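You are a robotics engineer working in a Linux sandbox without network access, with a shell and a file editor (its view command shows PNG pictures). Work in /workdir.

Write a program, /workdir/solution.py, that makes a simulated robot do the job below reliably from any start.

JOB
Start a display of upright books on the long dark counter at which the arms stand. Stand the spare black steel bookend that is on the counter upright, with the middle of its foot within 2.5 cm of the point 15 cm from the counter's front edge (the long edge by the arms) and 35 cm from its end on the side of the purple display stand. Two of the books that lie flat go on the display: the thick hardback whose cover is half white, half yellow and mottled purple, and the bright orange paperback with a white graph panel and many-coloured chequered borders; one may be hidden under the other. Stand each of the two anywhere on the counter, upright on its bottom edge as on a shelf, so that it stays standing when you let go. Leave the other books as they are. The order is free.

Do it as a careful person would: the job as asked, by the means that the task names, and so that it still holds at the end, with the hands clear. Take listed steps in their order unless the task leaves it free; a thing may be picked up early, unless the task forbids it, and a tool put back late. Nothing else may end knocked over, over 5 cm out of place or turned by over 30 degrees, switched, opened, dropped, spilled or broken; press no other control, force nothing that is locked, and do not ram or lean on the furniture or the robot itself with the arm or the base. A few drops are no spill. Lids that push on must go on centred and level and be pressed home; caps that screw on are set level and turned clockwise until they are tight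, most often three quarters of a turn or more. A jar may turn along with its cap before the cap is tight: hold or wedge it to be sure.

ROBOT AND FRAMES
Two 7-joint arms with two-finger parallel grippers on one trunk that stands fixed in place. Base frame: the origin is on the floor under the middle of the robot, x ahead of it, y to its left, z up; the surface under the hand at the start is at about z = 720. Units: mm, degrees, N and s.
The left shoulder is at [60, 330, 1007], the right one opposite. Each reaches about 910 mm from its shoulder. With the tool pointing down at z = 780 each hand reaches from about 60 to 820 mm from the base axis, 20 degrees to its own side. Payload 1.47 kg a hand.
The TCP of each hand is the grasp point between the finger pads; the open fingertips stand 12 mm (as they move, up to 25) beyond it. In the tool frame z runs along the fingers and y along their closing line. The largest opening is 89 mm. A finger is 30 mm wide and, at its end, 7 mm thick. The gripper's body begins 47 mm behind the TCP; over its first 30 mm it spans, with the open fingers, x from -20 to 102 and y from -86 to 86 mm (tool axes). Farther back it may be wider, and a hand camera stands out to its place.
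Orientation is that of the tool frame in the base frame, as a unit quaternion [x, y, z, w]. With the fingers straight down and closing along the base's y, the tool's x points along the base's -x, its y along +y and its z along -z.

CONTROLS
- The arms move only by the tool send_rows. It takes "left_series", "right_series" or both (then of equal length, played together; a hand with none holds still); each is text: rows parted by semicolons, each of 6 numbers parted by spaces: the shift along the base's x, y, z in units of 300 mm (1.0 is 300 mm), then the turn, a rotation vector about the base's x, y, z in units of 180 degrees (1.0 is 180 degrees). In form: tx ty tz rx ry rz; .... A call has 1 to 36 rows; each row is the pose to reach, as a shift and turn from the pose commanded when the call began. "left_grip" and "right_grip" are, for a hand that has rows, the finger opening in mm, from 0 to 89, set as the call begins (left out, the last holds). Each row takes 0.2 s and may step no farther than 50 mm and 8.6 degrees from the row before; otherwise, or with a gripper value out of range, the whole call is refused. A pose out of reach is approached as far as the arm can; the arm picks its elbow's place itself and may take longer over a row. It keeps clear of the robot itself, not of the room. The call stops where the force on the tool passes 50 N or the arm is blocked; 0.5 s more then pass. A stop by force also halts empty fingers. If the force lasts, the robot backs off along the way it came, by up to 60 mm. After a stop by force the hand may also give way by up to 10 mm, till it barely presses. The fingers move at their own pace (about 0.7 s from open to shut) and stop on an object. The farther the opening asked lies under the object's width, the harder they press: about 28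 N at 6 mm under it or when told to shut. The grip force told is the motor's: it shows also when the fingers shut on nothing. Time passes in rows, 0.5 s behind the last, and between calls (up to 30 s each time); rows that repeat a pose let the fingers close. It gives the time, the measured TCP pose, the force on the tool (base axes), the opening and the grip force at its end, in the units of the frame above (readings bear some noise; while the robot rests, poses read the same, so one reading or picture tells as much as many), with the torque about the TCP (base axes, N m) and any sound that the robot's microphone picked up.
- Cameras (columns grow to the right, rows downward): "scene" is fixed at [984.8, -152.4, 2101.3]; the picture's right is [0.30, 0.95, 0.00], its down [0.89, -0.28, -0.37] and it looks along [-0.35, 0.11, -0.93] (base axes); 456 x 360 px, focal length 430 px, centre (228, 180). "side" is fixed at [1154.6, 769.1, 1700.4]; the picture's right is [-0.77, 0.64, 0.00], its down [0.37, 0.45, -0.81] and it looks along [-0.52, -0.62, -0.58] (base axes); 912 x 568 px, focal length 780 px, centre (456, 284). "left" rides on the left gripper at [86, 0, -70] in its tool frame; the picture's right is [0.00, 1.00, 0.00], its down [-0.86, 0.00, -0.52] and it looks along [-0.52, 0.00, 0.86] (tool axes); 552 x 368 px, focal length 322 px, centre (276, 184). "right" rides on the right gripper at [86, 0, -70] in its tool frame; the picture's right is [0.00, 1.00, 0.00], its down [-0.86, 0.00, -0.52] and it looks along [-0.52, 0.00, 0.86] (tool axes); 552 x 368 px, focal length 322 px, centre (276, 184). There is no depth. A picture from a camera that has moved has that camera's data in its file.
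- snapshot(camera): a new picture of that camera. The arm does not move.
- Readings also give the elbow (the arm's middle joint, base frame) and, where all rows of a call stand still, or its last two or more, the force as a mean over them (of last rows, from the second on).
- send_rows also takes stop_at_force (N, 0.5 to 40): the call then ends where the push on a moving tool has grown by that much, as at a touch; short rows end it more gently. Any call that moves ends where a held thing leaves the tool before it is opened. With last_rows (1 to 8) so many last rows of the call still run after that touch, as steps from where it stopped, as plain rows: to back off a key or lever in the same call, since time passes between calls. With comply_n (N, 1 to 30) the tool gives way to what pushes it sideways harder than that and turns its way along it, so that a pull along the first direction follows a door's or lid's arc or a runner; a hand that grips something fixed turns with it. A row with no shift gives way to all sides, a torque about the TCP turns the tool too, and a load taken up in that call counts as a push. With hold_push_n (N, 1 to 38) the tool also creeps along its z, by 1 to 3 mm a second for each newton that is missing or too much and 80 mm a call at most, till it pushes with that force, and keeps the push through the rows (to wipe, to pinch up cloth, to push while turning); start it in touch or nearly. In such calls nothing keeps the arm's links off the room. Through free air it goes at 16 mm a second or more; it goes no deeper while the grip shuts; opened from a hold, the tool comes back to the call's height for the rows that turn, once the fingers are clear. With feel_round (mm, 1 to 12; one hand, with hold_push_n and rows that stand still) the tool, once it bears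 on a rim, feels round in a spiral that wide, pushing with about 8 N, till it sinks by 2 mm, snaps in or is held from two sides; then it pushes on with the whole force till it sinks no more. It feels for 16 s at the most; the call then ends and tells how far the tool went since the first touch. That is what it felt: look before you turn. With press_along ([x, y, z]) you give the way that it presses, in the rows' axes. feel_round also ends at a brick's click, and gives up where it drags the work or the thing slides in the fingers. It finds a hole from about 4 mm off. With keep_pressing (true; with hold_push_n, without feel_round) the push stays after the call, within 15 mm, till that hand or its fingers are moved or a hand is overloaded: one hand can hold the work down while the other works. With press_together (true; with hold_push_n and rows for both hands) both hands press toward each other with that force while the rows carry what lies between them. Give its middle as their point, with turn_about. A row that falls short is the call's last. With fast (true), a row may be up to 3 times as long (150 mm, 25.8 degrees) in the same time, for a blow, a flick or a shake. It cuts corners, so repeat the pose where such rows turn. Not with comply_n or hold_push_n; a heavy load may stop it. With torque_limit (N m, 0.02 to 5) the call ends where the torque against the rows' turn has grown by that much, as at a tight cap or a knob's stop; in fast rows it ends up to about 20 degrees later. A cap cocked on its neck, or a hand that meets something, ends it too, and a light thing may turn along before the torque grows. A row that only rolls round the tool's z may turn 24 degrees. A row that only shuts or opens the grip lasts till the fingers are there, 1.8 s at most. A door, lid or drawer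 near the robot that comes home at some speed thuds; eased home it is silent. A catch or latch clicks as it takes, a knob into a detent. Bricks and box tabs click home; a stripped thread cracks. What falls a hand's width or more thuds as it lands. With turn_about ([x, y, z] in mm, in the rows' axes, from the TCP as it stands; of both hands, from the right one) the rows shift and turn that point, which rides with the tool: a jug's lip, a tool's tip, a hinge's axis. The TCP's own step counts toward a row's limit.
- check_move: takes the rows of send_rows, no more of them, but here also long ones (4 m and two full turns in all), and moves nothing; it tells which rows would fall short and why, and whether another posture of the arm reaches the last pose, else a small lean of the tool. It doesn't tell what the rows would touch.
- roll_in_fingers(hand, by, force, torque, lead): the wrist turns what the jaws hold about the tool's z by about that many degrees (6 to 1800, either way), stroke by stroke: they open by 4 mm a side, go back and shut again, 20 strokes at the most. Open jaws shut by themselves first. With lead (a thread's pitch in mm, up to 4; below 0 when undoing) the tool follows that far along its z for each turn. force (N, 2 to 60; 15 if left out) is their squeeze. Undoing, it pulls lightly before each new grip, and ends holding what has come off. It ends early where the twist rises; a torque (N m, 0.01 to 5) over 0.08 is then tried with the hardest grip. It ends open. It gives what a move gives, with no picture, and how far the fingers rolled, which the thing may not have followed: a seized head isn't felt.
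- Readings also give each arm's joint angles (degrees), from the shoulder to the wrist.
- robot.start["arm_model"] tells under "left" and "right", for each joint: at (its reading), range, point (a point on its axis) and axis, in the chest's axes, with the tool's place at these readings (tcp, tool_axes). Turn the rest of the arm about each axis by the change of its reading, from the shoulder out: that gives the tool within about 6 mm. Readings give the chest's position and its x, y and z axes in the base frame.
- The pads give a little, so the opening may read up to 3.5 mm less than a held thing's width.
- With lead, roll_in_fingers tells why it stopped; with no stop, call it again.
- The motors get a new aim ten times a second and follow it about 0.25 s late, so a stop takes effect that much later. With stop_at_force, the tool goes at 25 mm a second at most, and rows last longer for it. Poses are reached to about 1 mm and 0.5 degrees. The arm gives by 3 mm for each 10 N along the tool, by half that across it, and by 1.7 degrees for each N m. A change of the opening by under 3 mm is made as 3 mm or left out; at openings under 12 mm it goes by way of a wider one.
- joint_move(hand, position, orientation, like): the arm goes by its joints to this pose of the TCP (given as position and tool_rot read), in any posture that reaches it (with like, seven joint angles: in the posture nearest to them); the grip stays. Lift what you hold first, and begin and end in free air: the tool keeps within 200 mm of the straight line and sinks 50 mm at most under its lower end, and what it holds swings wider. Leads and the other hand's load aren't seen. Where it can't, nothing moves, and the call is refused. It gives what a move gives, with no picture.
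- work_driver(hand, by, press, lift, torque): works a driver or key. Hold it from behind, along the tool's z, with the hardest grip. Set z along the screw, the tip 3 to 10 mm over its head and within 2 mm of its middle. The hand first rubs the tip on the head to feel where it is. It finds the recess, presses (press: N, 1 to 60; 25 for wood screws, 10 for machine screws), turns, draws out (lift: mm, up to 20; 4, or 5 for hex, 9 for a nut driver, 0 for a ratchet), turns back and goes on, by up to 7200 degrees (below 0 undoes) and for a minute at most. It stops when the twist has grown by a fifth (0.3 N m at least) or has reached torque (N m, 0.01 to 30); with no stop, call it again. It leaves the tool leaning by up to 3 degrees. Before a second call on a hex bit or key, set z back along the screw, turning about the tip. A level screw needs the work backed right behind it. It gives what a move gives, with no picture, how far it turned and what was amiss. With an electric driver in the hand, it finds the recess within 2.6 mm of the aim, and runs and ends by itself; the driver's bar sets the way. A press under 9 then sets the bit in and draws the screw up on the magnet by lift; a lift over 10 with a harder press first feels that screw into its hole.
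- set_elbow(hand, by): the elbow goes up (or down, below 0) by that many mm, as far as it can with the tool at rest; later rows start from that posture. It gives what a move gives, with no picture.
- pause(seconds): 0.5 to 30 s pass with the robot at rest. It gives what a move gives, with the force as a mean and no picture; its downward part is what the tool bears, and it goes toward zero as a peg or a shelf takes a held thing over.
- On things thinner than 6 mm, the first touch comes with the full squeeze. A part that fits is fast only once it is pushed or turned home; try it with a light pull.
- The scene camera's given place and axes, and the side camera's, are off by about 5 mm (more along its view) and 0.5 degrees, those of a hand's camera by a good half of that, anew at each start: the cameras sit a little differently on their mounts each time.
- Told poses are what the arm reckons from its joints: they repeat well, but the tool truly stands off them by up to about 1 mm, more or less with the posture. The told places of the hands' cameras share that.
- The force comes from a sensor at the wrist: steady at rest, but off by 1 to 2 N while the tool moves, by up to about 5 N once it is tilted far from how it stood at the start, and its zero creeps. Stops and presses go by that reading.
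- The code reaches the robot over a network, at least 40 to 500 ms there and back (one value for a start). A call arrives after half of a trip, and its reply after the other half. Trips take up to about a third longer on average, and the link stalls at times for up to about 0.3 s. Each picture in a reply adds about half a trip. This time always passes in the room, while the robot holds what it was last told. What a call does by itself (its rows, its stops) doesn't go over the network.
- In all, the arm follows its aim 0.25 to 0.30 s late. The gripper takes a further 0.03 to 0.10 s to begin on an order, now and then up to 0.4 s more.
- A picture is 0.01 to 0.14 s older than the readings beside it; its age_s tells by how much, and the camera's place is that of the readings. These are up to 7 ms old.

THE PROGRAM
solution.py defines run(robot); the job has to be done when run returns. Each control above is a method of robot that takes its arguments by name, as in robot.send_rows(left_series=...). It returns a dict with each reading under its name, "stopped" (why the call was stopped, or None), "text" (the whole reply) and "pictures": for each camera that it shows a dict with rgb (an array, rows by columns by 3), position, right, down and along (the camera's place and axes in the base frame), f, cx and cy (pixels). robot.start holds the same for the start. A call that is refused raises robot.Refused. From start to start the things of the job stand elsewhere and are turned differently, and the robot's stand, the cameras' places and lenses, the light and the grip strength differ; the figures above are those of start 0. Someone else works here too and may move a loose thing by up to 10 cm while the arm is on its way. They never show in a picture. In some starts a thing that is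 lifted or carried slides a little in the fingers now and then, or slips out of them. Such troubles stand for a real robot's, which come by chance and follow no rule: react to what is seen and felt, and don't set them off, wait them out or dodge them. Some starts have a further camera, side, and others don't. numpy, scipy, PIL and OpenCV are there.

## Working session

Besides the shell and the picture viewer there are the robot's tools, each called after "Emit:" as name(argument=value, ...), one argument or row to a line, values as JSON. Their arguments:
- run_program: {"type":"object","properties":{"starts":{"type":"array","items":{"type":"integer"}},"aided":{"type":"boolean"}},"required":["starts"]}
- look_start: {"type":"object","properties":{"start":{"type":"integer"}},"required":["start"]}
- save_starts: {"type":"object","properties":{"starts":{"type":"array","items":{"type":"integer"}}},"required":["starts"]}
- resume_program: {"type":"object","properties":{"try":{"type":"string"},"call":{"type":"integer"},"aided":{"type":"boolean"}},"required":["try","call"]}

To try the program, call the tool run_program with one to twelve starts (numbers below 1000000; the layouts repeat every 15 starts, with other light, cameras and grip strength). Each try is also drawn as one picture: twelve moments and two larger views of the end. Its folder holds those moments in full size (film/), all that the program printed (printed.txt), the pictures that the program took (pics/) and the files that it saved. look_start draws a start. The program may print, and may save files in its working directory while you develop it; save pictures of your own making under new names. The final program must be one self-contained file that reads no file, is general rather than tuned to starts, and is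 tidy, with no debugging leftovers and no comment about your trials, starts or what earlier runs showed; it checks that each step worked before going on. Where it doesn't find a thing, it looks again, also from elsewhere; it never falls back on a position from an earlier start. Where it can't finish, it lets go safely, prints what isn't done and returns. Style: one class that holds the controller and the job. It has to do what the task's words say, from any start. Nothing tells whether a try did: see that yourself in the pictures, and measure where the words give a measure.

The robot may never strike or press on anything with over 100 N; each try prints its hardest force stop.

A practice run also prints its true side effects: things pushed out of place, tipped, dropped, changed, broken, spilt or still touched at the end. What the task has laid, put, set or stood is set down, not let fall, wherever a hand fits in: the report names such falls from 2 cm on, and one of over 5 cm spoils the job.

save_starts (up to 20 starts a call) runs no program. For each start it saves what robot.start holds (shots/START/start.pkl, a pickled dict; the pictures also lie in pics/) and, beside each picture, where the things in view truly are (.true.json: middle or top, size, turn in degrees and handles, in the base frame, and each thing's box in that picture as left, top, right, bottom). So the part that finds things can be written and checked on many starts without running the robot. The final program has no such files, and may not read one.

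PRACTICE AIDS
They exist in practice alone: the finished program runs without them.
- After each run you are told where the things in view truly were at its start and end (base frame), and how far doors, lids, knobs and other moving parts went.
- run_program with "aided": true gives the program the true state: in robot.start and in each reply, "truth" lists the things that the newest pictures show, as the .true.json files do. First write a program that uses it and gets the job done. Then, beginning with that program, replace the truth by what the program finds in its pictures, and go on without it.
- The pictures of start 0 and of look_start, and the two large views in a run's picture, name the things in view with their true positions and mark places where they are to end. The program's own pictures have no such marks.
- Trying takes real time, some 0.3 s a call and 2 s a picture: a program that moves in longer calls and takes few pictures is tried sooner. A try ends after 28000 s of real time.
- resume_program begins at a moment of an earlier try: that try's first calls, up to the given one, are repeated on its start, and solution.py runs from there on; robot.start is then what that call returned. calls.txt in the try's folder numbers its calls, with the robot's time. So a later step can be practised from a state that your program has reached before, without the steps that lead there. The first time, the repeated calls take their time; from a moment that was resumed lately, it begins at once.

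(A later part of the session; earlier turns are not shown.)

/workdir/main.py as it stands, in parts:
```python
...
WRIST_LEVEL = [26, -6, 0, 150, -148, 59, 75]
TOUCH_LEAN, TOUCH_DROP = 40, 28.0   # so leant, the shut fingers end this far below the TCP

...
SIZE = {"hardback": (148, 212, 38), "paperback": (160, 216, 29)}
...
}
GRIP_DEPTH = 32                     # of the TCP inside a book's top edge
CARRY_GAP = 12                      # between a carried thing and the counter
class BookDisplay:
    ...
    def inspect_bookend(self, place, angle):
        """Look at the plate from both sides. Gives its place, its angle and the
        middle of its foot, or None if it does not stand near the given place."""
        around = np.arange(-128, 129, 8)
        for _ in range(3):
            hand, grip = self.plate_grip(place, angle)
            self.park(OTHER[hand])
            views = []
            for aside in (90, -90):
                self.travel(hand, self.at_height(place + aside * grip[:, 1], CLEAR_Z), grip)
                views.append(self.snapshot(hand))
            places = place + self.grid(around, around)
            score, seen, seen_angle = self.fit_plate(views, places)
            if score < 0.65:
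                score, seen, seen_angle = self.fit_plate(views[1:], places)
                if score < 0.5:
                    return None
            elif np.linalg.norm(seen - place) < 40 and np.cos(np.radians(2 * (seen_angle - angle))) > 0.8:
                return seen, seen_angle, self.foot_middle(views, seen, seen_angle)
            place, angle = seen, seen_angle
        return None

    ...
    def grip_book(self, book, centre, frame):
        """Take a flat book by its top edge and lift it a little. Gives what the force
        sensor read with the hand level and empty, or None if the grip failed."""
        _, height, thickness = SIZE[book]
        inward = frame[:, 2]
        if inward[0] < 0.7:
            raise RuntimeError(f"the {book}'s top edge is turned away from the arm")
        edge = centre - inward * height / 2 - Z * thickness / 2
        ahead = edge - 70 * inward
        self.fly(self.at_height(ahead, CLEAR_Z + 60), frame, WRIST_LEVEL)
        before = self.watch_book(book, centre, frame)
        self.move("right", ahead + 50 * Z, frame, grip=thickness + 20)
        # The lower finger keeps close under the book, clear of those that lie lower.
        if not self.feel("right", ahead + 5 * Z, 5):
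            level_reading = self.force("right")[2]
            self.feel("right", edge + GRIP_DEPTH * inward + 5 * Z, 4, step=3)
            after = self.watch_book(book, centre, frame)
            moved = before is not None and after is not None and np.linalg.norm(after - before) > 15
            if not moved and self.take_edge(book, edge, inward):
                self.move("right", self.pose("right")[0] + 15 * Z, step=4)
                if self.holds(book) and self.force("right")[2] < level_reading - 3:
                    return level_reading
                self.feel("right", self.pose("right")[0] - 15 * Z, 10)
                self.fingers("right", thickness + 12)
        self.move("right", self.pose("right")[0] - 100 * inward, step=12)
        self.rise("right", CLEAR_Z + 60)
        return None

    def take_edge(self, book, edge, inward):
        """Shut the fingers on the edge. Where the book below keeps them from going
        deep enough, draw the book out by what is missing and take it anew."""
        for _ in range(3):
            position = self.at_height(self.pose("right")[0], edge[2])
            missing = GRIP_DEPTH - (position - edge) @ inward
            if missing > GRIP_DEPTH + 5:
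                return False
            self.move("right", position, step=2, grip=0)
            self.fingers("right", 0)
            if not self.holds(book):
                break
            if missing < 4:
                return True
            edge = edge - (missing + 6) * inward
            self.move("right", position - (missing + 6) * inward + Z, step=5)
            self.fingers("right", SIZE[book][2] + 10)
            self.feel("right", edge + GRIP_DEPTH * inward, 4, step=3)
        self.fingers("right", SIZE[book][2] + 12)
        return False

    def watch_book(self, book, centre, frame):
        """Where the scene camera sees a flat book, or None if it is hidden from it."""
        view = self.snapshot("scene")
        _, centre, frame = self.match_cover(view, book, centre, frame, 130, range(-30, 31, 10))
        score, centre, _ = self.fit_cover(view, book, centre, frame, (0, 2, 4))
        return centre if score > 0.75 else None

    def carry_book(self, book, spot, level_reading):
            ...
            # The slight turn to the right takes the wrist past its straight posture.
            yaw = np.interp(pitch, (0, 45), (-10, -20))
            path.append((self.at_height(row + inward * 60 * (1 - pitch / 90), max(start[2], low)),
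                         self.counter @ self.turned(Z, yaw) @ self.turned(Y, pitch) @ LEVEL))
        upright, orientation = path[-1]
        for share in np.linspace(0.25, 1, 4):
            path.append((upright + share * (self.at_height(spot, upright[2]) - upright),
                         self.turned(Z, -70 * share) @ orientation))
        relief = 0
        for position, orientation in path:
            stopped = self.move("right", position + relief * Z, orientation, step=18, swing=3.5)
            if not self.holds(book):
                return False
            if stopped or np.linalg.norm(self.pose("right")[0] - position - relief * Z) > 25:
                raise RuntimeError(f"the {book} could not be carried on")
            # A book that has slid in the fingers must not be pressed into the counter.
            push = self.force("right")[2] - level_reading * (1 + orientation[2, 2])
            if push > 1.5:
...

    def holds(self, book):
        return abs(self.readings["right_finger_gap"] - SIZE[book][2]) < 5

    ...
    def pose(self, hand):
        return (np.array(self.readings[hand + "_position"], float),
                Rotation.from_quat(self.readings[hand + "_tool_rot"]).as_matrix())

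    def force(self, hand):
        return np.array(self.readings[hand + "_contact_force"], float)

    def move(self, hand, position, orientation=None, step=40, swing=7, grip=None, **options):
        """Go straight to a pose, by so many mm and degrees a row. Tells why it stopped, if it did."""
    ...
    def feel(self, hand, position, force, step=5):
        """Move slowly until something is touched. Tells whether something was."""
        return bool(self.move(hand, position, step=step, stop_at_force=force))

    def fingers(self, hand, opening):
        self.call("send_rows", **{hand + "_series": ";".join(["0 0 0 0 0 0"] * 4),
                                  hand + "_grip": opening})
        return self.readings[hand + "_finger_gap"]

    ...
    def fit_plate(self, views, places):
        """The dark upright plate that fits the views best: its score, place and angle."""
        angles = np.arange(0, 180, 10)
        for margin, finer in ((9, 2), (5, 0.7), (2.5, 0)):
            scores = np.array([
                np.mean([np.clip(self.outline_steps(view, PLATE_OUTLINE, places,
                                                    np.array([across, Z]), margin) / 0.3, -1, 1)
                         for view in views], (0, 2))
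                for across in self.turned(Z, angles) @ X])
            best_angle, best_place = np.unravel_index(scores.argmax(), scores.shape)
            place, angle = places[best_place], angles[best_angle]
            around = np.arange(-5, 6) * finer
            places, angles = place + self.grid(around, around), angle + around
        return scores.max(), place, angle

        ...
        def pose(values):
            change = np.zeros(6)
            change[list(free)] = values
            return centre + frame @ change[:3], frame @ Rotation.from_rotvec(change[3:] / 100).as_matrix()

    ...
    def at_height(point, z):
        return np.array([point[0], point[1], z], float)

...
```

```bash
cd /workdir && sed -e 's/ J [-0-9 ]* \([a-z]\)/ \1/' -e 's/STOP.*changed by as much.*/STOP/' runs/009_start9/log.txt | cut -c1-175 | sed -n '1,215p'
```

```text
1 rise/move l 2.0 448 114 1119 F 0.3 0.1 -0.6 T -0.01 0.05 0 gap 88.9 0 sp [290, -18, 817] y-50 t0 rel [158, -133, 302] 
2 rise/move r 3.8 399 -233 1121 F -0.1 0 -0.2 T -0.01 -0.01 0 gap 88.9 0 sp [290, -18, 817] y-50 t0 rel [110, 215, 304] 
3 look_at/travel/move l 5.9 377 206 1146 F 0.5 0.1 -0.1 T -0.02 0.07 0.02 gap 88.9 0 sp [290, -18, 817] y-50 t0 rel [-61, -204, 348] 
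4 snap left
5 look_at/travel/move r 8.6 377 -206 1146 F -0.1 0 -0.2 T 0.01 0 0 gap 88.9 0 sp [290, -18, 817] y-50 t0 rel [-68, 171, 343] 
6 snap right
   > find_edge [0.16, [190.5, -0.8, 720.0], [-1.0, 0.0, 0.0]] 
7 look_at/travel/move l 12.6 293 516 1075 F -0.1 0.4 0 T -0.07 -0.02 0.04 gap 88.9 0 sp [290, -18, 817] y-50 t0 rel [298, -181, 480] 
8 snap left
   > find_edge [0.3, [192.8, 522.2, 720.0], [0.0, 1.0, 0.0]] 
   > find_counter None [341.3 171.5 720. ]
9 park/travel/move l 15.1 330 479 1151 F -0.2 -0.4 0.3 T 0.05 -0.03 0.01 gap 88.9 0 sp [290, -18, 817] y-50 t0 rel [497, -50, 332] 
10 park/travel/move r 18.3 330 -481 1150 F 0.1 0.1 0 T -0.02 0.02 0.01 gap 88.9 0 wr [679, -225, 821] y90 t0 rel [190, 388, 330] 
11 snap scene
12 snap side
13 look_at/travel/move l 22.6 377 207 1146 F 0.1 0.2 0.2 T 0 0.02 0 gap 88.9 0 sp [290, -18, 817] y-50 t0 rel [-61, -206, 346] 
14 snap left
15 look_at/travel/move r 27.3 377 -207 1146 F -0.1 0.2 0 T -0.03 -0.01 0.02 gap 88.9 0 sp [290, -18, 817] y-50 t0 rel [-66, 171, 343] 
16 snap right
   > fit_plate [0.97, [296.4, -7.0, 720.0], 40.5] 
   > fit_plate [0.92, [286.6, -11.6, 720.0], 41.4] 
   > fit_plate [1.0, [282.0, -8.7, 720.0], 40.0] 
   > fit_plate [1.0, [282.5, -9.5, 720.0], 38.7] 
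17 park/travel/move r 33.3 331 -480 1150 F -0.1 -0.4 0.1 T 0.05 -0.02 0 gap 88.9 0 wr [679, -225, 821] y90 t0 rel [189, 385, 331] 
18 inspect_bookend/travel/move l 37.3 358 64 1082 F 0.2 0.2 0.1 T -0.03 0.05 -0.01 gap 88.9 0 sp [290, -18, 817] y-50 t0 rel [-98, 94, 252] 
19 inspect_bookend/travel/move l 41.6 338 -80 1020 F -0.2 0 -0.8 T 0.02 0.01 0.01 gap 88.9 0 sp [290, -18, 817] y-50 t0 rel [1, -78, 203] 
20 snap left
21 inspect_bookend/travel/move l 44.2 227 61 1020 F 0.3 -0.1 0 T 0.02 0.04 0 gap 88.9 0 sp [290, -18, 817] y-50 t0 rel [0, 100, 203] 
22 snap left
   > fit_plate [0.82, [285.2, -11.5, 720.0], 40.7] 
   > inspect_bookend [[285.2, -11.5, 720.0], 40.7, [290.4, -17.6, 720.0]] 
23 grip_plate/travel/move l 46.7 285 -12 1020 F 0.3 -0.2 0.2 T 0.04 0.06 0 gap 88.9 0 sp [290, -18, 817] y-50 t0 rel [0, 9, 203] 
24 place_bookend/grip_plate/move l 48.3 286 -11 950 F 0.3 -0.1 0 T 0.02 0.05 0.01 gap 88.9 0 sp [290, -18, 817] y-50 t0 rel [-1, 9, 133] 
25 grip_plate/feel/move l 52.1 285 -12 885 F -0.1 -0.2 0 T 0.03 -0.02 0.02 gap 88.9 0 sp [290, -18, 817] y-50 t0 rel [0, 8, 68] 
26 place_bookend/grip_plate/fingers l 54.5 285 -12 884 F -0.5 0.2 -0.2 T 0 -0.04 -0.04 gap 2.1 25 sp [290, -18, 817] y-49 t0 rel [0, 8, 67] 
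   > grip_plate left True 
27 place_bookend/carry_bookend/move l 56.0 284 -12 897 F -0.2 -0.3 -2.8 T 0.03 -0.03 0 gap 2.1 24 sp [290, -18, 830] y-49 t0 rel [0, 8, 67] 
28 place_bookend/carry_bookend/move l 58.9 342 180 897 F -1 -1.5 2.7 T 0.01 -0.03 -0.01 gap 2.1 24 sp [339, 167, 818] y-49 t0 rel [-11, 8, 79] 
29 carry_bookend/travel/move l 61.7 341 180 896 F -0.5 -0.5 0.6 T 0 -0.1 0.02 gap 2.1 24 sp [330, 172, 818] y-90 t0 rel [-11, 8, 78] 
30 set_down/feel/move l 63.0 341 180 896 F 0.1 0.3 0.3 T 0.03 0.17 0.01 gap 2.1 25 sp [330, 172, 818] y-90 t0 rel [-11, 8, 78] STOP ommanded pose now lies on the row's line, a
31 carry_bookend/set_down/move l 64.3 341 180 896 F -1.3 0.6 2.8 T 0.01 0.01 0 gap 2.1 24 sp [330, 172, 818] y-90 t0 rel [-11, 8, 78] 
32 place_bookend/fingers l 66.5 340 180 894 F 0.2 0 0.1 T 0.01 0.02 0.01 gap 50.4 0 sp [330, 172, 817] y-90 t0 rel [-10, 8, 77] 
33 place_bookend/rise/move l 68.6 341 179 1021 F 0.4 0.1 -0.1 T -0.02 0.05 0.02 gap 50.4 0 sp [330, 172, 817] y-90 t0 rel [-11, 7, 204] 
34 inspect_bookend/travel/move l 70.1 341 90 1020 F 0.2 0.4 0 T -0.05 0.03 0 gap 88.9 0 sp [330, 172, 817] y-90 t0 rel [-10, -82, 203] 
35 snap left
36 inspect_bookend/travel/move l 72.8 342 270 1020 F -0.1 -0.2 -0.1 T 0.03 -0.01 0.02 gap 88.9 0 sp [330, 172, 817] y-90 t0 rel [-12, 98, 203] 
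37 snap left
   > fit_plate [0.74, [331.2, 178.8, 720.0], 0.0] 
   > inspect_bookend [[331.2, 178.8, 720.0], 0.0, [331.2, 170.8, 720.0]] 
38 grip_plate/travel/move l 75.1 332 178 1020 F -0.3 0 -0.6 T 0.01 -0.05 -0.01 gap 88.9 0 sp [330, 172, 817] y-90 t0 rel [-2, 6, 203] 
39 place_bookend/grip_plate/move l 76.6 331 179 950 F 0.2 0.2 0.3 T -0.03 0.02 0.01 gap 88.9 0 sp [330, 172, 817] y-90 t0 rel [0, 8, 133] 
40 grip_plate/feel/move l 80.3 332 179 885 F 0.3 0 -0.1 T 0 0.03 0 gap 88.9 0 sp [330, 172, 817] y-90 t0 rel [-1, 7, 68] 
41 place_bookend/grip_plate/fingers l 82.6 331 179 885 F -0.5 0 0 T -0.03 -0.05 0 gap 2.1 25 sp [330, 171, 818] y-90 t0 rel [-1, 8, 67] 
   > grip_plate left True 
42 place_bookend/carry_bookend/move l 84.2 331 179 897 F 0 -0.2 -3.1 T 0.03 0 -0.01 gap 2.1 25 sp [330, 171, 830] y-90 t0 rel [-1, 8, 67] 
43 place_bookend/carry_bookend/move l 85.3 342 179 896 F 0.2 -0.2 -2.9 T 0.01 0.01 0 gap 2.1 25 sp [341, 171, 829] y-90 t0 rel [0, 8, 67] 
44 carry_bookend/travel/move l 86.4 341 180 898 F -0.1 -0.2 -3.1 T 0.03 -0.02 0.02 gap 2.1 25 sp [340, 171, 830] y-90 t1 rel [-1, 8, 68] 
45 set_down/feel/move l 88.7 342 180 885 F -0.3 -0.1 -2.8 T -0.02 0 0.01 gap 2.1 25 sp [341, 172, 818] y-90 t0 rel [-1, 7, 67] STOP ommanded pose now lies on the row's line, a
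46 carry_bookend/set_down/move l 89.8 342 180 885 F 0.3 0.4 -1.2 T -0.04 0.01 0 gap 2.1 25 sp [341, 172, 818] y-90 t0 rel [-1, 8, 67] 
47 place_bookend/fingers l 92.0 341 179 884 F -0.1 0.2 0 T -0.03 -0.01 0 gap 49.9 0 sp [341, 172, 817] y-90 t0 rel [0, 7, 67] 
48 place_bookend/rise/move l 94.1 341 180 1020 F 0 0 -0.3 T 0 -0.01 0 gap 49.9 0 sp [341, 172, 817] y-90 t0 rel [-1, 8, 203] 
49 inspect_bookend/travel/move l 95.7 341 90 1020 F -0.1 0.4 -0.1 T -0.05 -0.01 0 gap 88.9 0 sp [341, 172, 817] y-90 t0 rel [1, -83, 203] 
50 snap left
51 inspect_bookend/travel/move l 98.2 341 270 1020 F -0.1 -0.3 -0.1 T 0.04 -0.01 0 gap 88.9 0 sp [341, 172, 817] y-90 t0 rel [0, 97, 203] 
52 snap left
   > fit_plate [0.79, [340.5, 178.8, 720.0], -0.7] 
   > inspect_bookend [[340.5, 178.8, 720.0], -0.7, [340.4, 170.8, 720.0]] 
53 park/travel/move l 102.9 330 480 1151 F 0.1 0.1 -0.2 T -0.01 -0.01 0 gap 88.9 0 sp [341, 172, 817] y-90 t0 rel [302, -59, 334] 
54 find_book/fly/fingers r 104.6 331 -479 1150 F 0.1 -0.6 0 T 0.08 0 0 gap 88.9 0 wr [679, -225, 821] y90 t0 rel [189, 386, 331] 
55 stand_book/find_book/fly r 107.0 506 -165 1150 F 0.1 -0.6 0.2 T 0.08 0.01 0.01 gap 88.9 0 wr [679, -225, 821] y90 t0 rel [-182, -62, 324] 
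56 snap right
   > match_cover hardback [0.93, [694.1, -231.6, 820.0], [1.0, 0.0, 0.0]] 
57 inspect_book/travel/move r 111.2 600 -241 1042 F -0.3 -0.1 -0.1 T 0.01 -0.05 0 gap 88.9 0 wr [679, -225, 821] y90 t0 rel [-74, 3, 223] 
58 snap right
   > match_cover hardback [0.89, [698.1, -223.6, 820.0], [1.0, 0.0, 0.0]] 
   > fit_cover hardback [0.92, [672.6, -225.4, 854.9], [1.0, -0.01, 0.0]] 
   > match_cover paperback [0.42, [954.7, -367.1, 820.0], [0.87, 0.5, 0.0]] 
59 measure_book/travel/move r 115.7 672 -226 992 F 0.2 -0.4 -0.3 T 0.03 0.01 0.03 gap 0.0 23 wr [679, -225, 821] y90 t0 rel [105, 3, 135] 
60 stand_book/measure_book/move r 117.3 673 -225 923 F 0.1 -0.8 -0.3 T 0.06 -0.02 0.06 gap 0.0 23 wr [679, -225, 821] y90 t0 rel [60, 2, 82] 
61 measure_book/feel/move r 121.8 673 -226 879 F 0.2 -0.7 0.1 T 0.05 -0.03 0.05 gap 0.0 22 hi [720, -220, 790] y90 t0 rel [23, 18, 96] STOP ommanded pose now lies on the row's
62 stand_book/measure_book/move r 123.6 673 -226 988 F 0.5 -0.6 -0.5 T 0.04 0.03 0.03 gap 0.0 22 wr [679, -225, 821] y90 t0 rel [103, 3, 132] 
63 travel/rise/move r 125.1 673 -226 1020 F 0.4 -0.9 -0.6 T 0.08 -0.02 0.07 gap 0.0 23 wr [679, -225, 821] y90 t0 rel [124, 3, 156] 
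64 inspect_book/travel/move r 127.3 578 -233 1075 F -0.2 -0.5 0.2 T 0.07 -0.02 0 gap 88.9 0 wr [679, -225, 821] y90 t0 rel [-97, -5, 256] 
65 snap right
   > match_cover hardback [0.89, [672.6, -225.4, 854.9], [1.0, -0.01, 0.0]] 
   > fit_cover hardback [0.93, [673.2, -225.4, 854.5], [1.0, -0.01, 0.0]] 
   > measure_book hardback [[675.7, -225.4, 850.6], [1.0, -0.01, 0.0]] 
66 grip_book/fly/fingers r 129.6 579 -233 1075 F 0.1 -0.3 0.2 T 0.04 0 0 gap 88.9 0 wr [679, -225, 821] y90 t0 rel [-96, -4, 256] 
67 stand_book/grip_book/fly r 135.2 500 -224 1080 F 0.7 -1.2 -1.2 T -0.03 -0.17 0.15 gap 88.9 0 wr [679, -225, 821] y90 t0 rel [0, -259, 179] 
68 snap scene
   > match_cover hardback [0.86, [687.7, -221.5, 850.6], [1.0, -0.01, 0.0]] 
   > fit_cover hardback [0.91, [685.6, -222.3, 850.6], [1.0, -0.0, 0.0]] 
   > watch_book hardback [685.6, -222.3, 850.6] 
69 stand_book/grip_book/move r 137.9 499 -224 881 F 0.4 -1.1 -1.6 T -0.04 -0.21 0.15 gap 57.7 0 wr [679, -225, 821] y90 t0 rel [1, -60, 180] 
70 grip_book/feel/move r 140.6 500 -223 838 F 0.4 -1.2 -0.9 T -0.02 -0.13 0.15 gap 57.7 0 wr [679, -225, 821] y90 t0 rel [0, -16, 179] 
71 grip_book/feel/move r 148.2 591 -225 836 F 0.8 -1.3 -1.2 T -0.02 -0.18 0.16 gap 57.7 0 wr [679, -225, 821] y90 t0 rel [0, -15, 88] STOP ommanded pose now lies on the row's 
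72 snap scene
   > match_cover hardback [0.72, [687.7, -221.5, 850.6], [1.0, -0.01, 0.0]] 
   > fit_cover hardback [0.75, [690.6, -222.6, 850.6], [1.0, 0.0, 0.0]] 
   > watch_book hardback [690.6, -222.6, 850.6] 
73 grip_book/take_edge/move r 150.3 589 -226 831 F -3 -1.1 -0.8 T 0.02 -0.23 0.15 gap 38.0 28 wr [680, -225, 821] y90 t0 rel [1, -10, 91] 
74 grip_book/take_edge/fingers r 152.1 589 -226 831 F -2.3 -1.2 -0.9 T 0.01 -0.23 0.19 gap 38.0 27 wr [680, -225, 821] y90 t0 rel [1, -10, 91] 
75 grip_book/take_edge/move r 154.5 576 -224 833 F 0.4 -1.8 -1.1 T -0.01 0.03 -0.02 gap 38.0 28 wr [667, -224, 822] y90 t0 rel [1, -10, 91] 
76 grip_book/take_edge/fingers r 157.2 577 -223 834 F 0.6 -1.3 -1.3 T -0.02 -0.18 0.17 gap 47.6 0 wr [667, -223, 821] y90 t0 rel [0, -13, 90] 
77 take_edge/feel/move r 158.8 585 -225 831 F 0.5 -1 -1.1 T -0.03 -0.16 0.13 gap 47.6 0 wr [667, -223, 821] y90 t0 rel [3, -10, 82] 
78 grip_book/take_edge/move r 160.1 585 -225 831 F 0.6 -1.2 -1.1 T -0.01 -0.15 0.16 gap 38.0 28 wr [667, -223, 821] y90 t0 rel [2, -10, 82] 
79 grip_book/take_edge/fingers r 161.8 585 -225 831 F 0.5 -1.2 -1 T -0.01 -0.15 0.16 gap 38.0 28 wr [667, -223, 821] y90 t0 rel [2, -10, 82] 
   > take_edge hardback True 
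80 stand_book/grip_book/move r 164.9 585 -225 847 F 0.5 -1.3 -10.2 T -0.04 0.56 0.16 gap 38.0 28 wr [668, -224, 836] y90 t1 rel [2, -11, 83] 
   > grip_book hardback -0.9 
81 stand_book/carry_book/move r 168.0 399 -225 847 F 0.8 -1.3 -9.9 T 0.07 0.59 0.1 gap 38.0 27 wr [481, -237, 837] y80 t1 rel [3, -10, 83] 
82 stand_book/carry_book/move r 169.6 393 -225 847 F 0.7 -1.1 -10.1 T 0.1 0.53 0.1 gap 38.0 28 wr [471, -240, 823] y77 t11 rel [2, -10, 82] 
83 stand_book/carry_book/move r 171.3 386 -224 848 F 0.5 -1 -9.9 T 0.16 0.62 0.09 gap 38.0 28 wr [463, -242, 808] y75 t21 rel [2, -10, 88] 
84 stand_book/carry_book/move r 172.9 379 -224 847 F 0.1 -0.3 -10.5 T 0.17 0.6 0.01 gap 38.0 28 wr [447, -243, 794] y73 t31 rel [2, -11, 88] 
85 stand_book/carry_book/move r 175.4 371 -224 866 F 0.7 -0.8 -9.4 T 0.22 0.54 0.05 gap 38.0 28 wr [426, -242, 799] y70 t43 rel [2, -11, 88] 
86 stand_book/carry_book/move r 177.1 364 -224 889 F 1 -0.6 -8.3 T 0.23 0.41 0.02 gap 38.0 28 wr [405, -238, 812] y69 t54 rel [1, -10, 88] 
87 stand_book/carry_book/move r 178.9 355 -224 905 F 0.4 0 -7.4 T 0.15 0.36 0.02 gap 38.0 28 wr [382, -232, 820] y70 t65 rel [2, -10, 89] 
88 stand_book/carry_book/move r 180.6 348 -225 914 F 1.2 -1.3 -3.5 T 0.29 -0.09 -0.05 gap 38.0 28 wr [358, -226, 825] y69 t77 rel [2, -10, 89] 
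89 stand_book/carry_book/move r 182.3 341 -224 915 F 2.2 -2.7 2.6 T 0.28 -0.32 -0.12 gap 38.0 28 wr [334, -219, 826] y69 t89 rel [2, -9, 89] 
90 stand_book/carry_book/move r 184.3 338 -164 915 F -0.6 -3.9 4 T 0.16 -0.37 -0.11 gap 38.0 28 wr [331, -156, 826] y52 t90 rel [2, -9, 89] 
91 stand_book/carry_book/move r 186.4 340 -100 915 F 0.1 -1.2 -5.9 T 0.07 -0.12 -0.04 gap 38.0 28 wr [336, -91, 827] y35 t90 rel [2, -9, 88] 
92 stand_book/carry_book/move r 188.6 340 -40 919 F 0.5 -0.8 -9 T 0.06 0.07 0 gap 38.0 28 wr [338, -31, 830] y17 t90 rel [2, -9, 89] 
93 stand_book/carry_book/move r 190.8 340 22 920 F 0.2 -0.5 -9.1 T 0.06 0.05 0 gap 38.0 28 wr [342, 31, 828] y0 t90 rel [1, -9, 92] 
   > carry_book hardback True 
94 set_down/feel/move r 192.4 340 22 918 F 0.8 -0.2 -8.4 T 0.03 0.06 0 gap 38.0 28 wr [342, 31, 826] y0 t90 rel [1, -9, 92] STOP ommanded pose now lies on the row's line, as f
95 stand_book/set_down/move r 193.5 340 22 918 F 0.2 -0.5 -7.2 T 0.1 0.05 0.01 gap 38.0 28 wr [343, 31, 826] y0 t90 rel [2, -9, 92] 
96 stand_book/fingers r 195.6 340 22 917 F 0.4 -0.7 -0.3 T 0.1 0.06 0 gap 42.9 0 wr [343, 31, 826] y0 t90 rel [2, -9, 91] 
97 stand_book/fingers r 197.7 340 22 917 F 0.4 -0.8 -0.3 T 0.11 0.06 0 gap 77.5 0 wr [343, 31, 826] y0 t90 rel [2, -9, 91] 
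98 stand_book/rise/move r 200.4 341 22 1020 F 0.5 -0.5 0 T 0.08 0.06 0 gap 77.5 0 wr [343, 31, 826] y0 t90 rel [1, -9, 194] 
99 look_at/travel/move r 202.7 303 -101 1033 F 0.5 -0.5 -0.1 T 0.07 0.03 0.06 gap 88.9 0 wr [343, 31, 826] y0 t90 rel [-93, -27, 229] 
100 snap right
   > match_cover hardback [0.94, [344.5, 2.5, 830.0], [0.0, 0.0, -1.0]] 
   > fit_cover hardback [0.96, [347.4, 4.7, 826.0], [0.0, 0.0, -1.0]] 
   > check_book hardback None 
101 fly/rise/move r 204.7 303 -101 1080 F 0.5 -1 -0.7 T 0.15 -0.02 0.09 gap 88.9 0 wr [343, 31, 826] y0 t90 rel [-114, -6, 266] 
102 find_book/fly/fingers r 206.5 303 -101 1080 F 0.4 -0.8 -0.8 T 0.14 -0.03 0.08 gap 88.9 0 wr [343, 31, 826] y0 t90 rel [-114, -6, 265] 
103 stand_book/find_book/fly r 211.8 507 -166 1150 F 0.3 -0.4 -0.2 T 0.06 0.04 0.01 gap 88.9 0 wr [343, 31, 826] y0 t90 rel [184, 148, 338] 
104 snap right
   > match_cover paperback [0.86, [716.1, -221.6, 820.0], [1.0, 0.0, 0.0]] 
105 inspect_book/travel/move r 215.9 621 -229 1041 F 0.5 -0.5 -0.1 T 0.07 0.06 0.01 gap 88.9 0 hi [722, -220, 790] y90 t0 rel [-96, -1, 253] 
106 snap right
   > match_cover paperback [0.79, [714.1, -219.6, 820.0], [1.0, 0.0, 0.0]] 
   > fit_cover paperback [0.9, [719.9, -218.4, 812.5], [1.0, -0.01, 0.0]] 
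107 measure_book/travel/move r 219.6 720 -220 950 F 0.6 -1 -0.6 T 0.08 0.02 0.07 gap 0.0 22 hi [722, -220, 790] y90 t0 rel [101, 0, 124] 
108 stand_book/measure_book/move r 221.1 720 -218 880 F 0.6 -0.9 -0.1 T 0.08 0.06 0.06 gap 0.0 22 hi [722, -220, 790] y90 t0 rel [56, -2, 71] 
109 measure_book/feel/move r 225.3 720 -218 841 F 0.7 -0.7 0.2 T 0.07 0.03 0.05 gap 0.0 22 hi [722, -220, 790] y90 t0 rel [31, -2, 41] STOP ommanded pose now lies on the row's
110 stand_book/measure_book/move r 227.1 719 -218 950 F 0.7 -0.7 -0.7 T 0.05 0.02 0.03 gap 0.0 23 hi [722, -220, 790] y90 t0 rel [100, -2, 125] 
111 travel/rise/move r 228.7 720 -218 1020 F 0.3 -0.7 -0.6 T 0.04 -0.02 0.02 gap 0.0 22 hi [722, -220, 790] y90 t0 rel [145, -2, 179] 
112 inspect_book/travel/move r 230.9 626 -226 1033 F 0.3 -0.9 0 T 0.13 0.04 0.01 gap 88.9 0 hi [722, -220, 790] y90 t0 rel [-92, -5, 245] 
113 snap right
   > match_cover paperback [0.87, [717.9, -220.4, 812.5], [1.0, -0.01, 0.0]] 
   > fit_cover paperback [0.9, [719.8, -218.7, 812.7], [1.0, -0.01, 0.0]] 
   > measure_book paperback [[719.7, -218.7, 812.9], [1.0, -0.01, 0.0]] 
114 fly/rise/move r 233.0 626 -227 1080 F 0.7 -0.4 -0.2 T 0.07 0.09 0.01 gap 88.9 0 hi [722, -220, 790] y90 t0 rel [-91, -9, 291] 
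115 grip_book/fly/fingers r 234.8 626 -227 1080 F 0.6 -0.4 -0.1 T 0.06 0.08 0.01 gap 88.9 0 hi [722, -220, 790] y90 t0 rel [-91, -9, 292] 
116 stand_book/grip_book/fly r 240.4 542 -217 1080 F 0.5 -1.3 -1.1 T -0.02 -0.16 0.16 gap 88.9 0 hi [722, -220, 790] y90 t0 rel [-1, -290, 180] 
117 snap scene
   > match_cover paperback [0.88, [729.8, -216.7, 812.9], [1.0, -0.01, 0.0]] 
   > fit_cover paperback [0.87, [729.7, -216.5, 812.9], [1.0, -0.01, 0.0]] 
   > watch_book paperback [729.7, -216.5, 812.9] 
118 stand_book/grip_book/move r 243.2 542 -216 848 F 0.7 -0.6 -1.6 T -0.02 -0.23 0.1 gap 48.9 0 hi [722, -220, 790] y90 t0 rel [-3, -58, 180] 
119 grip_book/feel/move r 245.9 542 -218 803 F 0.7 -1 -1.2 T -0.03 -0.16 0.12 gap 48.9 0 hi [722, -220, 790] y90 t0 rel [-1, -13, 180] 
120 grip_book/feel/move r 253.2 628 -218 804 F 0.9 -1.4 -1.3 T -0.03 -0.2 0.18 gap 48.9 0 hi [723, -220, 790] y90 t0 rel [-2, -14, 95] STOP ommanded pose now lies on the row's
121 snap scene
   > match_cover paperback [0.77, [729.8, -216.7, 812.9], [1.0, -0.01, 0.0]] 
   > fit_cover paperback [0.76, [731.1, -215.6, 812.9], [1.0, -0.01, 0.0]] 
   > watch_book paperback [731.1, -215.6, 812.9] 
122 grip_book/take_edge/move r 255.4 626 -218 798 F -2.9 -1.4 -1.2 T -0.04 -0.28 0.13 gap 28.9 28 hi [723, -220, 790] y90 t0 rel [-1, -8, 97] 
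123 grip_book/take_edge/fingers r 257.1 626 -218 798 F -2 -1.3 -1.2 T -0.03 -0.3 0.12 gap 28.9 28 hi [723, -220, 790] y90 t0 rel [-2, -8, 97] 
124 grip_book/take_edge/move r 259.0 606 -218 799 F 1.8 -1.4 -1.6 T -0.04 -0.22 0.1 gap 28.9 28 hi [703, -220, 791] y90 t0 rel [-1, -7, 97] 
125 grip_book/take_edge/fingers r 261.0 606 -218 800 F 0.8 -0.9 -1.4 T -0.02 -0.21 0.11 gap 38.7 0 hi [703, -220, 790] y90 t0 rel [-1, -10, 97] 
126 take_edge/feel/move r 263.2 621 -218 798 F 0.7 -0.7 -1.4 T -0.03 -0.21 0.07 gap 38.7 0 hi [703, -220, 790] y90 t0 rel [-2, -8, 82] 
127 grip_book/take_edge/move r 264.6 621 -218 798 F 0.7 -0.6 -1 T -0.02 -0.13 0.07 gap 28.9 28 hi [703, -220, 790] y90 t0 rel [-2, -7, 82] 
128 grip_book/take_edge/fingers r 266.3 621 -218 798 F 0.5 -0.8 -1.1 T -0.02 -0.13 0.09 gap 28.9 28 hi [703, -220, 790] y90 t0 rel [-2, -8, 82] 
   > take_edge paperback True 
129 stand_book/grip_book/move r 268.9 622 -217 813 F 1.1 -0.9 -7.7 T 0 0.35 0.08 gap 28.9 28 hi [704, -219, 805] y90 t1 rel [-2, -8, 82] 
   > grip_book paperback -1.2 
130 stand_book/carry_book/move r 272.5 399 -216 813 F 1 -0.9 -8.1 T 0.07 0.4 0.06 gap 29.1 28 hi [481, -236, 806] y79 t1 rel [-5, -8, 84] 
131 stand_book/carry_book/move r 274.3 392 -216 813 F 0.8 -1 -8.2 T 0.12 0.47 0.04 gap 29.1 28 hi [470, -238, 790] y77 t11 rel [-4, -9, 83] 
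132 stand_book/carry_book/move r 275.8 388 -216 814 F 1.3 -0.8 -7.9 T 0.14 0.45 0.02 gap 29.1 28 hi [460, -240, 778] y75 t21 rel [-4, -8, 84] 
133 stand_book/carry_book/move r 277.3 379 -216 836 F 1.1 -0.7 -7.9 T 0.15 0.41 0.02 gap 29.1 28 hi [443, -240, 787] y73 t31 rel [-4, -9, 84] 
134 stand_book/carry_book/move r 279.1 371 -216 866 F 1 -0.7 -7.8 T 0.18 0.39 0.01 gap 29.1 28 hi [423, -239, 804] y70 t43 rel [-4, -8, 83] 
135 stand_book/carry_book/move r 281.7 364 -215 889 F 0.5 -0.8 -7.5 T 0.2 0.32 0.02 gap 29.1 28 hi [403, -235, 816] y69 t55 rel [-5, -8, 84] 
136 stand_book/carry_book/move r 283.5 356 -216 907 F 0.7 -0.7 -7.5 T 0.17 0.24 0.01 gap 29.1 28 hi [379, -229, 827] y70 t67 rel [-4, -9, 83] 
137 stand_book/carry_book/move r 285.2 347 -216 915 F 0.8 -0.4 -7.2 T 0.11 0.19 -0.01 gap 28.9 28 hi [354, -223, 831] y70 t79 rel [-4, -8, 84] 
138 stand_book/carry_book/move r 287.0 339 -217 917 F 0.7 -0.4 -6.8 T 0.07 0.06 -0.01 gap 28.9 28 hi [330, -218, 833] y70 t91 rel [-5, -8, 84] 
139 stand_book/carry_book/move r 289.2 340 -189 915 F 0.9 -0.7 -6.6 T 0.13 0.09 0 gap 28.9 28 hi [330, -188, 832] y52 t91 rel [-5, -8, 83] 
140 stand_book/carry_book/move r 291.1 340 -163 916 F 0.6 -0.5 -7 T 0.07 0.04 -0.01 gap 28.9 28 hi [332, -158, 832] y35 t91 rel [-4, -8, 84] 
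141 stand_book/carry_book/move r 293.2 340 -135 916 F 0.5 -0.6 -7 T 0.08 0.03 -0.01 gap 28.9 28 hi [333, -129, 832] y17 t91 rel [-5, -7, 84] 
142 stand_book/carry_book/move r 295.1 340 -109 916 F 0.5 -0.7 -7.1 T 0.09 0.05 0 gap 28.9 28 hi [335, -101, 832] y0 t90 rel [-5, -8, 84] 
   > carry_book paperback True 
143 set_down/feel/move r 296.9 340 -109 912 F 0.3 -0.4 -5 T 0.03 0.04 0 gap 28.9 27 hi [335, -102, 828] y0 t90 rel [-5, -7, 84] STOP ommanded pose now lies on the row's line, 
144 stand_book/set_down/move r 298.0 340 -109 912 F 0.2 -0.4 -3.7 T 0 0.1 0 gap 28.9 28 hi [336, -101, 828] y0 t90 rel [-4, -8, 84] 
145 stand_book/fingers r 300.0 340 -109 911 F 0.7 -0.5 0.1 T 0.07 0.09 0 gap 33.5 0 hi [336, -101, 828] y0 t90 rel [-4, -8, 83] 
146 stand_book/fingers r 302.1 340 -109 911 F 0.8 -0.6 -0.1 T 0.08 0.11 0 gap 68.9 0 hi [336, -101, 828] y0 t90 rel [-4, -8, 83] 
147 stand_book/rise/move r 305.0 339 -109 1020 F 0.6 -0.8 0.2 T 0.11 0.08 -0.01 gap 68.9 0 hi [336, -101, 828] y0 t90 rel [-4, -9, 192] 
148 look_at/travel/move r 307.3 302 -226 1034 F 0.8 -0.8 -0.3 T 0.1 0.04 0.1 gap 88.9 0 hi [336, -101, 828] y0 t90 rel [-95, -19, 224] 
149 snap right
   > match_cover paperback [0.91, [342.0, -123.0, 830.0], [0.0, 0.0, -1.0]] 
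   > fit_cover paperback [0.9, [342.9, -121.5, 828.0], [0.0, 0.0, -1.0]] 
   > check_book paperback None 
150 look_at/travel/move r 309.6 302 -101 1033 F 0.6 -0.9 -0.2 T 0.11 0.02 0.1 gap 88.9 0 hi [336, -101, 828] y0 t90 rel [-67, 92, 174] 
151 snap right
   > match_cover hardback [0.94, [348.5, 2.5, 830.0], [0.0, 0.0, -1.0]] 
   > fit_cover hardback [0.95, [347.6, 4.2, 826.0], [0.0, 0.0, -1.0]] 
   > check_book hardback None 
152 park/travel/move r 314.5 331 -480 1150 F 0.7 0.1 0.3 T -0.01 0.09 -0.01 gap 88.9 0 hi [336, -101, 828] y0 t90 rel [373, 72, 321] 
153 inspect_bookend/travel/move l 318.7 340 89 1020 F 0 -0.3 -0.1 T 0.04 0.01 0.02 gap 88.9 0 wr [343, 31, 826] y0 t90 rel [5, 58, 193] 
154 snap left
155 inspect_bookend/travel/move l 321.3 341 269 1021 F 0.1 -0.8 0 T 0.1 0.01 0.01 gap 88.9 0 sp [341, 172, 817] y-90 t0 rel [1, 98, 204] 
156 snap left
   > fit_plate [0.81, [341.2, 178.8, 720.0], -0.8] 
   > inspect_bookend [[341.2, 178.8, 720.0], -0.8, [341.1, 170.8, 720.0]] 
157 park/travel/move l 326.0 331 480 1151 F 0.1 -0.3 0.1 T 0.03 0.02 0.01 gap 88.9 0 sp [341, 172, 817] y-90 t0 rel [300, -65, 335] 
```

View /workdir/runs/009_start9/film.png

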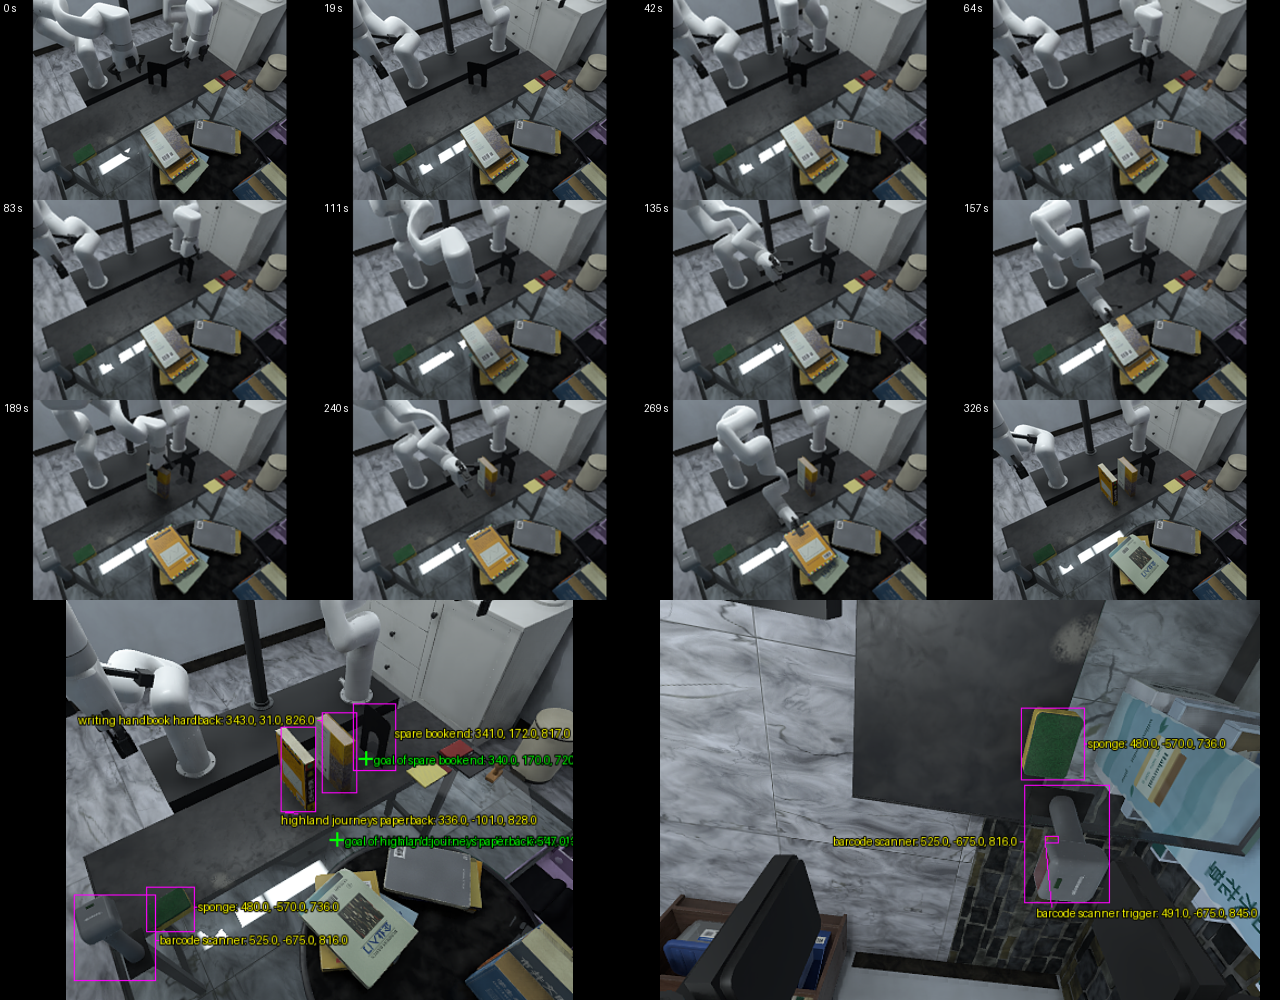

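```bash
cd /workdir && python - <<'EOF'
s=open('main.py').read()
def rep(a,b):
    global s
    assert s.count(a)==1,a
    s=s.replace(a,b)
rep("40, 28.0 ","40, 29.0 ")
rep("GRIP_DEPTH = 32 ","GRIP_DEPTH = 34 ")
rep("((9, 2), (5, 0.7), (2.5, 0))","((9, 2), (5, 0.7), (3.5, 0))")
rep("            if score < 0.65:\n                score, seen","            if score < 0.6:\n                score, seen")
rep("""            self.feel("right", edge + GRIP_DEPTH * inward + 5 * Z, 4, step=3)
""","""            self.reach_in(edge + 5 * Z, inward)
""")
a=s.index('    def take_edge'); b=s.index('    def watch_book')
s=s[:a]+'''    def reach_in(self, edge, inward):
        """Slide the open fingers over the edge, as deep as the book below lets them."""
        if self.feel("right", edge + GRIP_DEPTH * inward, 4, step=3):
            self.move("right", self.pose("right")[0] - 4 * inward)  # they lengthen as they shut

    def take_edge(self, book, edge, inward):
        """Shut the fingers on the edge. If they are not deep enough on the book,
        draw it out by what is missing and take it anew."""
        for _ in range(3):
            position = self.at_height(self.pose("right")[0], edge[2])
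            missing = GRIP_DEPTH - (position - edge) @ inward
            if missing > GRIP_DEPTH + 5:
                return False
            self.move("right", position, step=2, grip=0)
            self.fingers("right", 0)
            if not self.holds(book):
                break
            if missing < 4:
                return True
            position = self.pose("right")[0]
            self.move("right", position - (missing + 6) * inward + Z, step=5)
            edge = edge + inward * ((self.pose("right")[0] - position) @ inward)
            self.fingers("right", SIZE[book][2] + 10)
            self.reach_in(edge, inward)
        self.fingers("right", SIZE[book][2] + 12)
        return False

'''+s[b:]
a=s.index('        relief = 0\n'); b=s.index('    def holds')
s=s[:a]+'''        weight = level_reading - self.force("right")[2]
        relief = 0
        for position, orientation in path:
            stopped = self.move("right", position + relief * Z, orientation, step=18, swing=3.5)
            if not self.holds(book):
                return False
            reached = self.pose("right")[0]
            if stopped or np.linalg.norm(reached - position - relief * Z) > 25:
                raise RuntimeError(f"the {book} could not be carried on")
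            # A book that has slid down in the fingers is eased off the counter again.
            borne = self.force("right")[2] - level_reading * (1 + orientation[2, 2]) + weight
            if borne > 3.5:
                relief = min(reached[2] - position[2] + borne / 3, 18)
        return True

'''+s[b:]
open('main.py','w').write(s)
EOF
cat main.py dev.py > solution.py
cat > rs.py <<'EOF'
import sys,glob,re,os
for d in sorted(glob.glob('runs/%s_*'%sys.argv[1]),key=lambda d:int(d.split('start')[1])):
    L=open(d+'/log.txt').read().splitlines()
    def sc(name,prev=None):
        out=[]
        for i,l in enumerate(L):
            if l.startswith('   > '+name) and (prev is None or any(L[i+k].startswith('   > '+prev) for k in (1,) if i+k<len(L))): out.append(l.split('[')[1].split(',')[0])
        return ' '.join(out)
    rel=[]; cur=None
    for l in L:
        m=re.search(r'rel \[(.*?)\]',l)
        if m and ('carry_book/' in l): cur=(cur or [])+[m.group(1).replace(' ','')]
        elif cur: rel.append(cur[0]+'>'+cur[-1]); cur=None
    print(d[5:],'edge',sc('find_edge'),'plate',sc('fit_plate','inspect_bookend'),'grips',''.join(l.split()[2][0]+l.split()[3][0] for l in L if l.startswith('   > grip_plate')),'meas',sc('fit_cover','measure_book'),'watch',sc('fit_cover','watch_book'),'chk',sc('fit_cover','check_book'),*rel,'|',[l.strip()[:40] for l in L if re.search(r'> (take_edge|carry_book|measure_book|grip_book|inspect_bookend).*(None|False)',l)],[l.split()[0] for l in L if 'thud' in l or 'its limit' in l or 'blocked' in l or 'left the' in l])
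EOF
cat > lg.sh <<'EOF'
sed -e 's/ J [-0-9 ]* \([a-z]\)/ \1/' -e 's/ J [-0-9 ]*$//' -e 's/STOP ommanded pose.*/STOP/' runs/$1/log.txt | cut -c1-${3:-170} | awk -v a=${2%-*} -v b=${2#*-} '/^[0-9]/{n=$1} n>=a&&n<=b'
EOF
```

```text
(no output)
```

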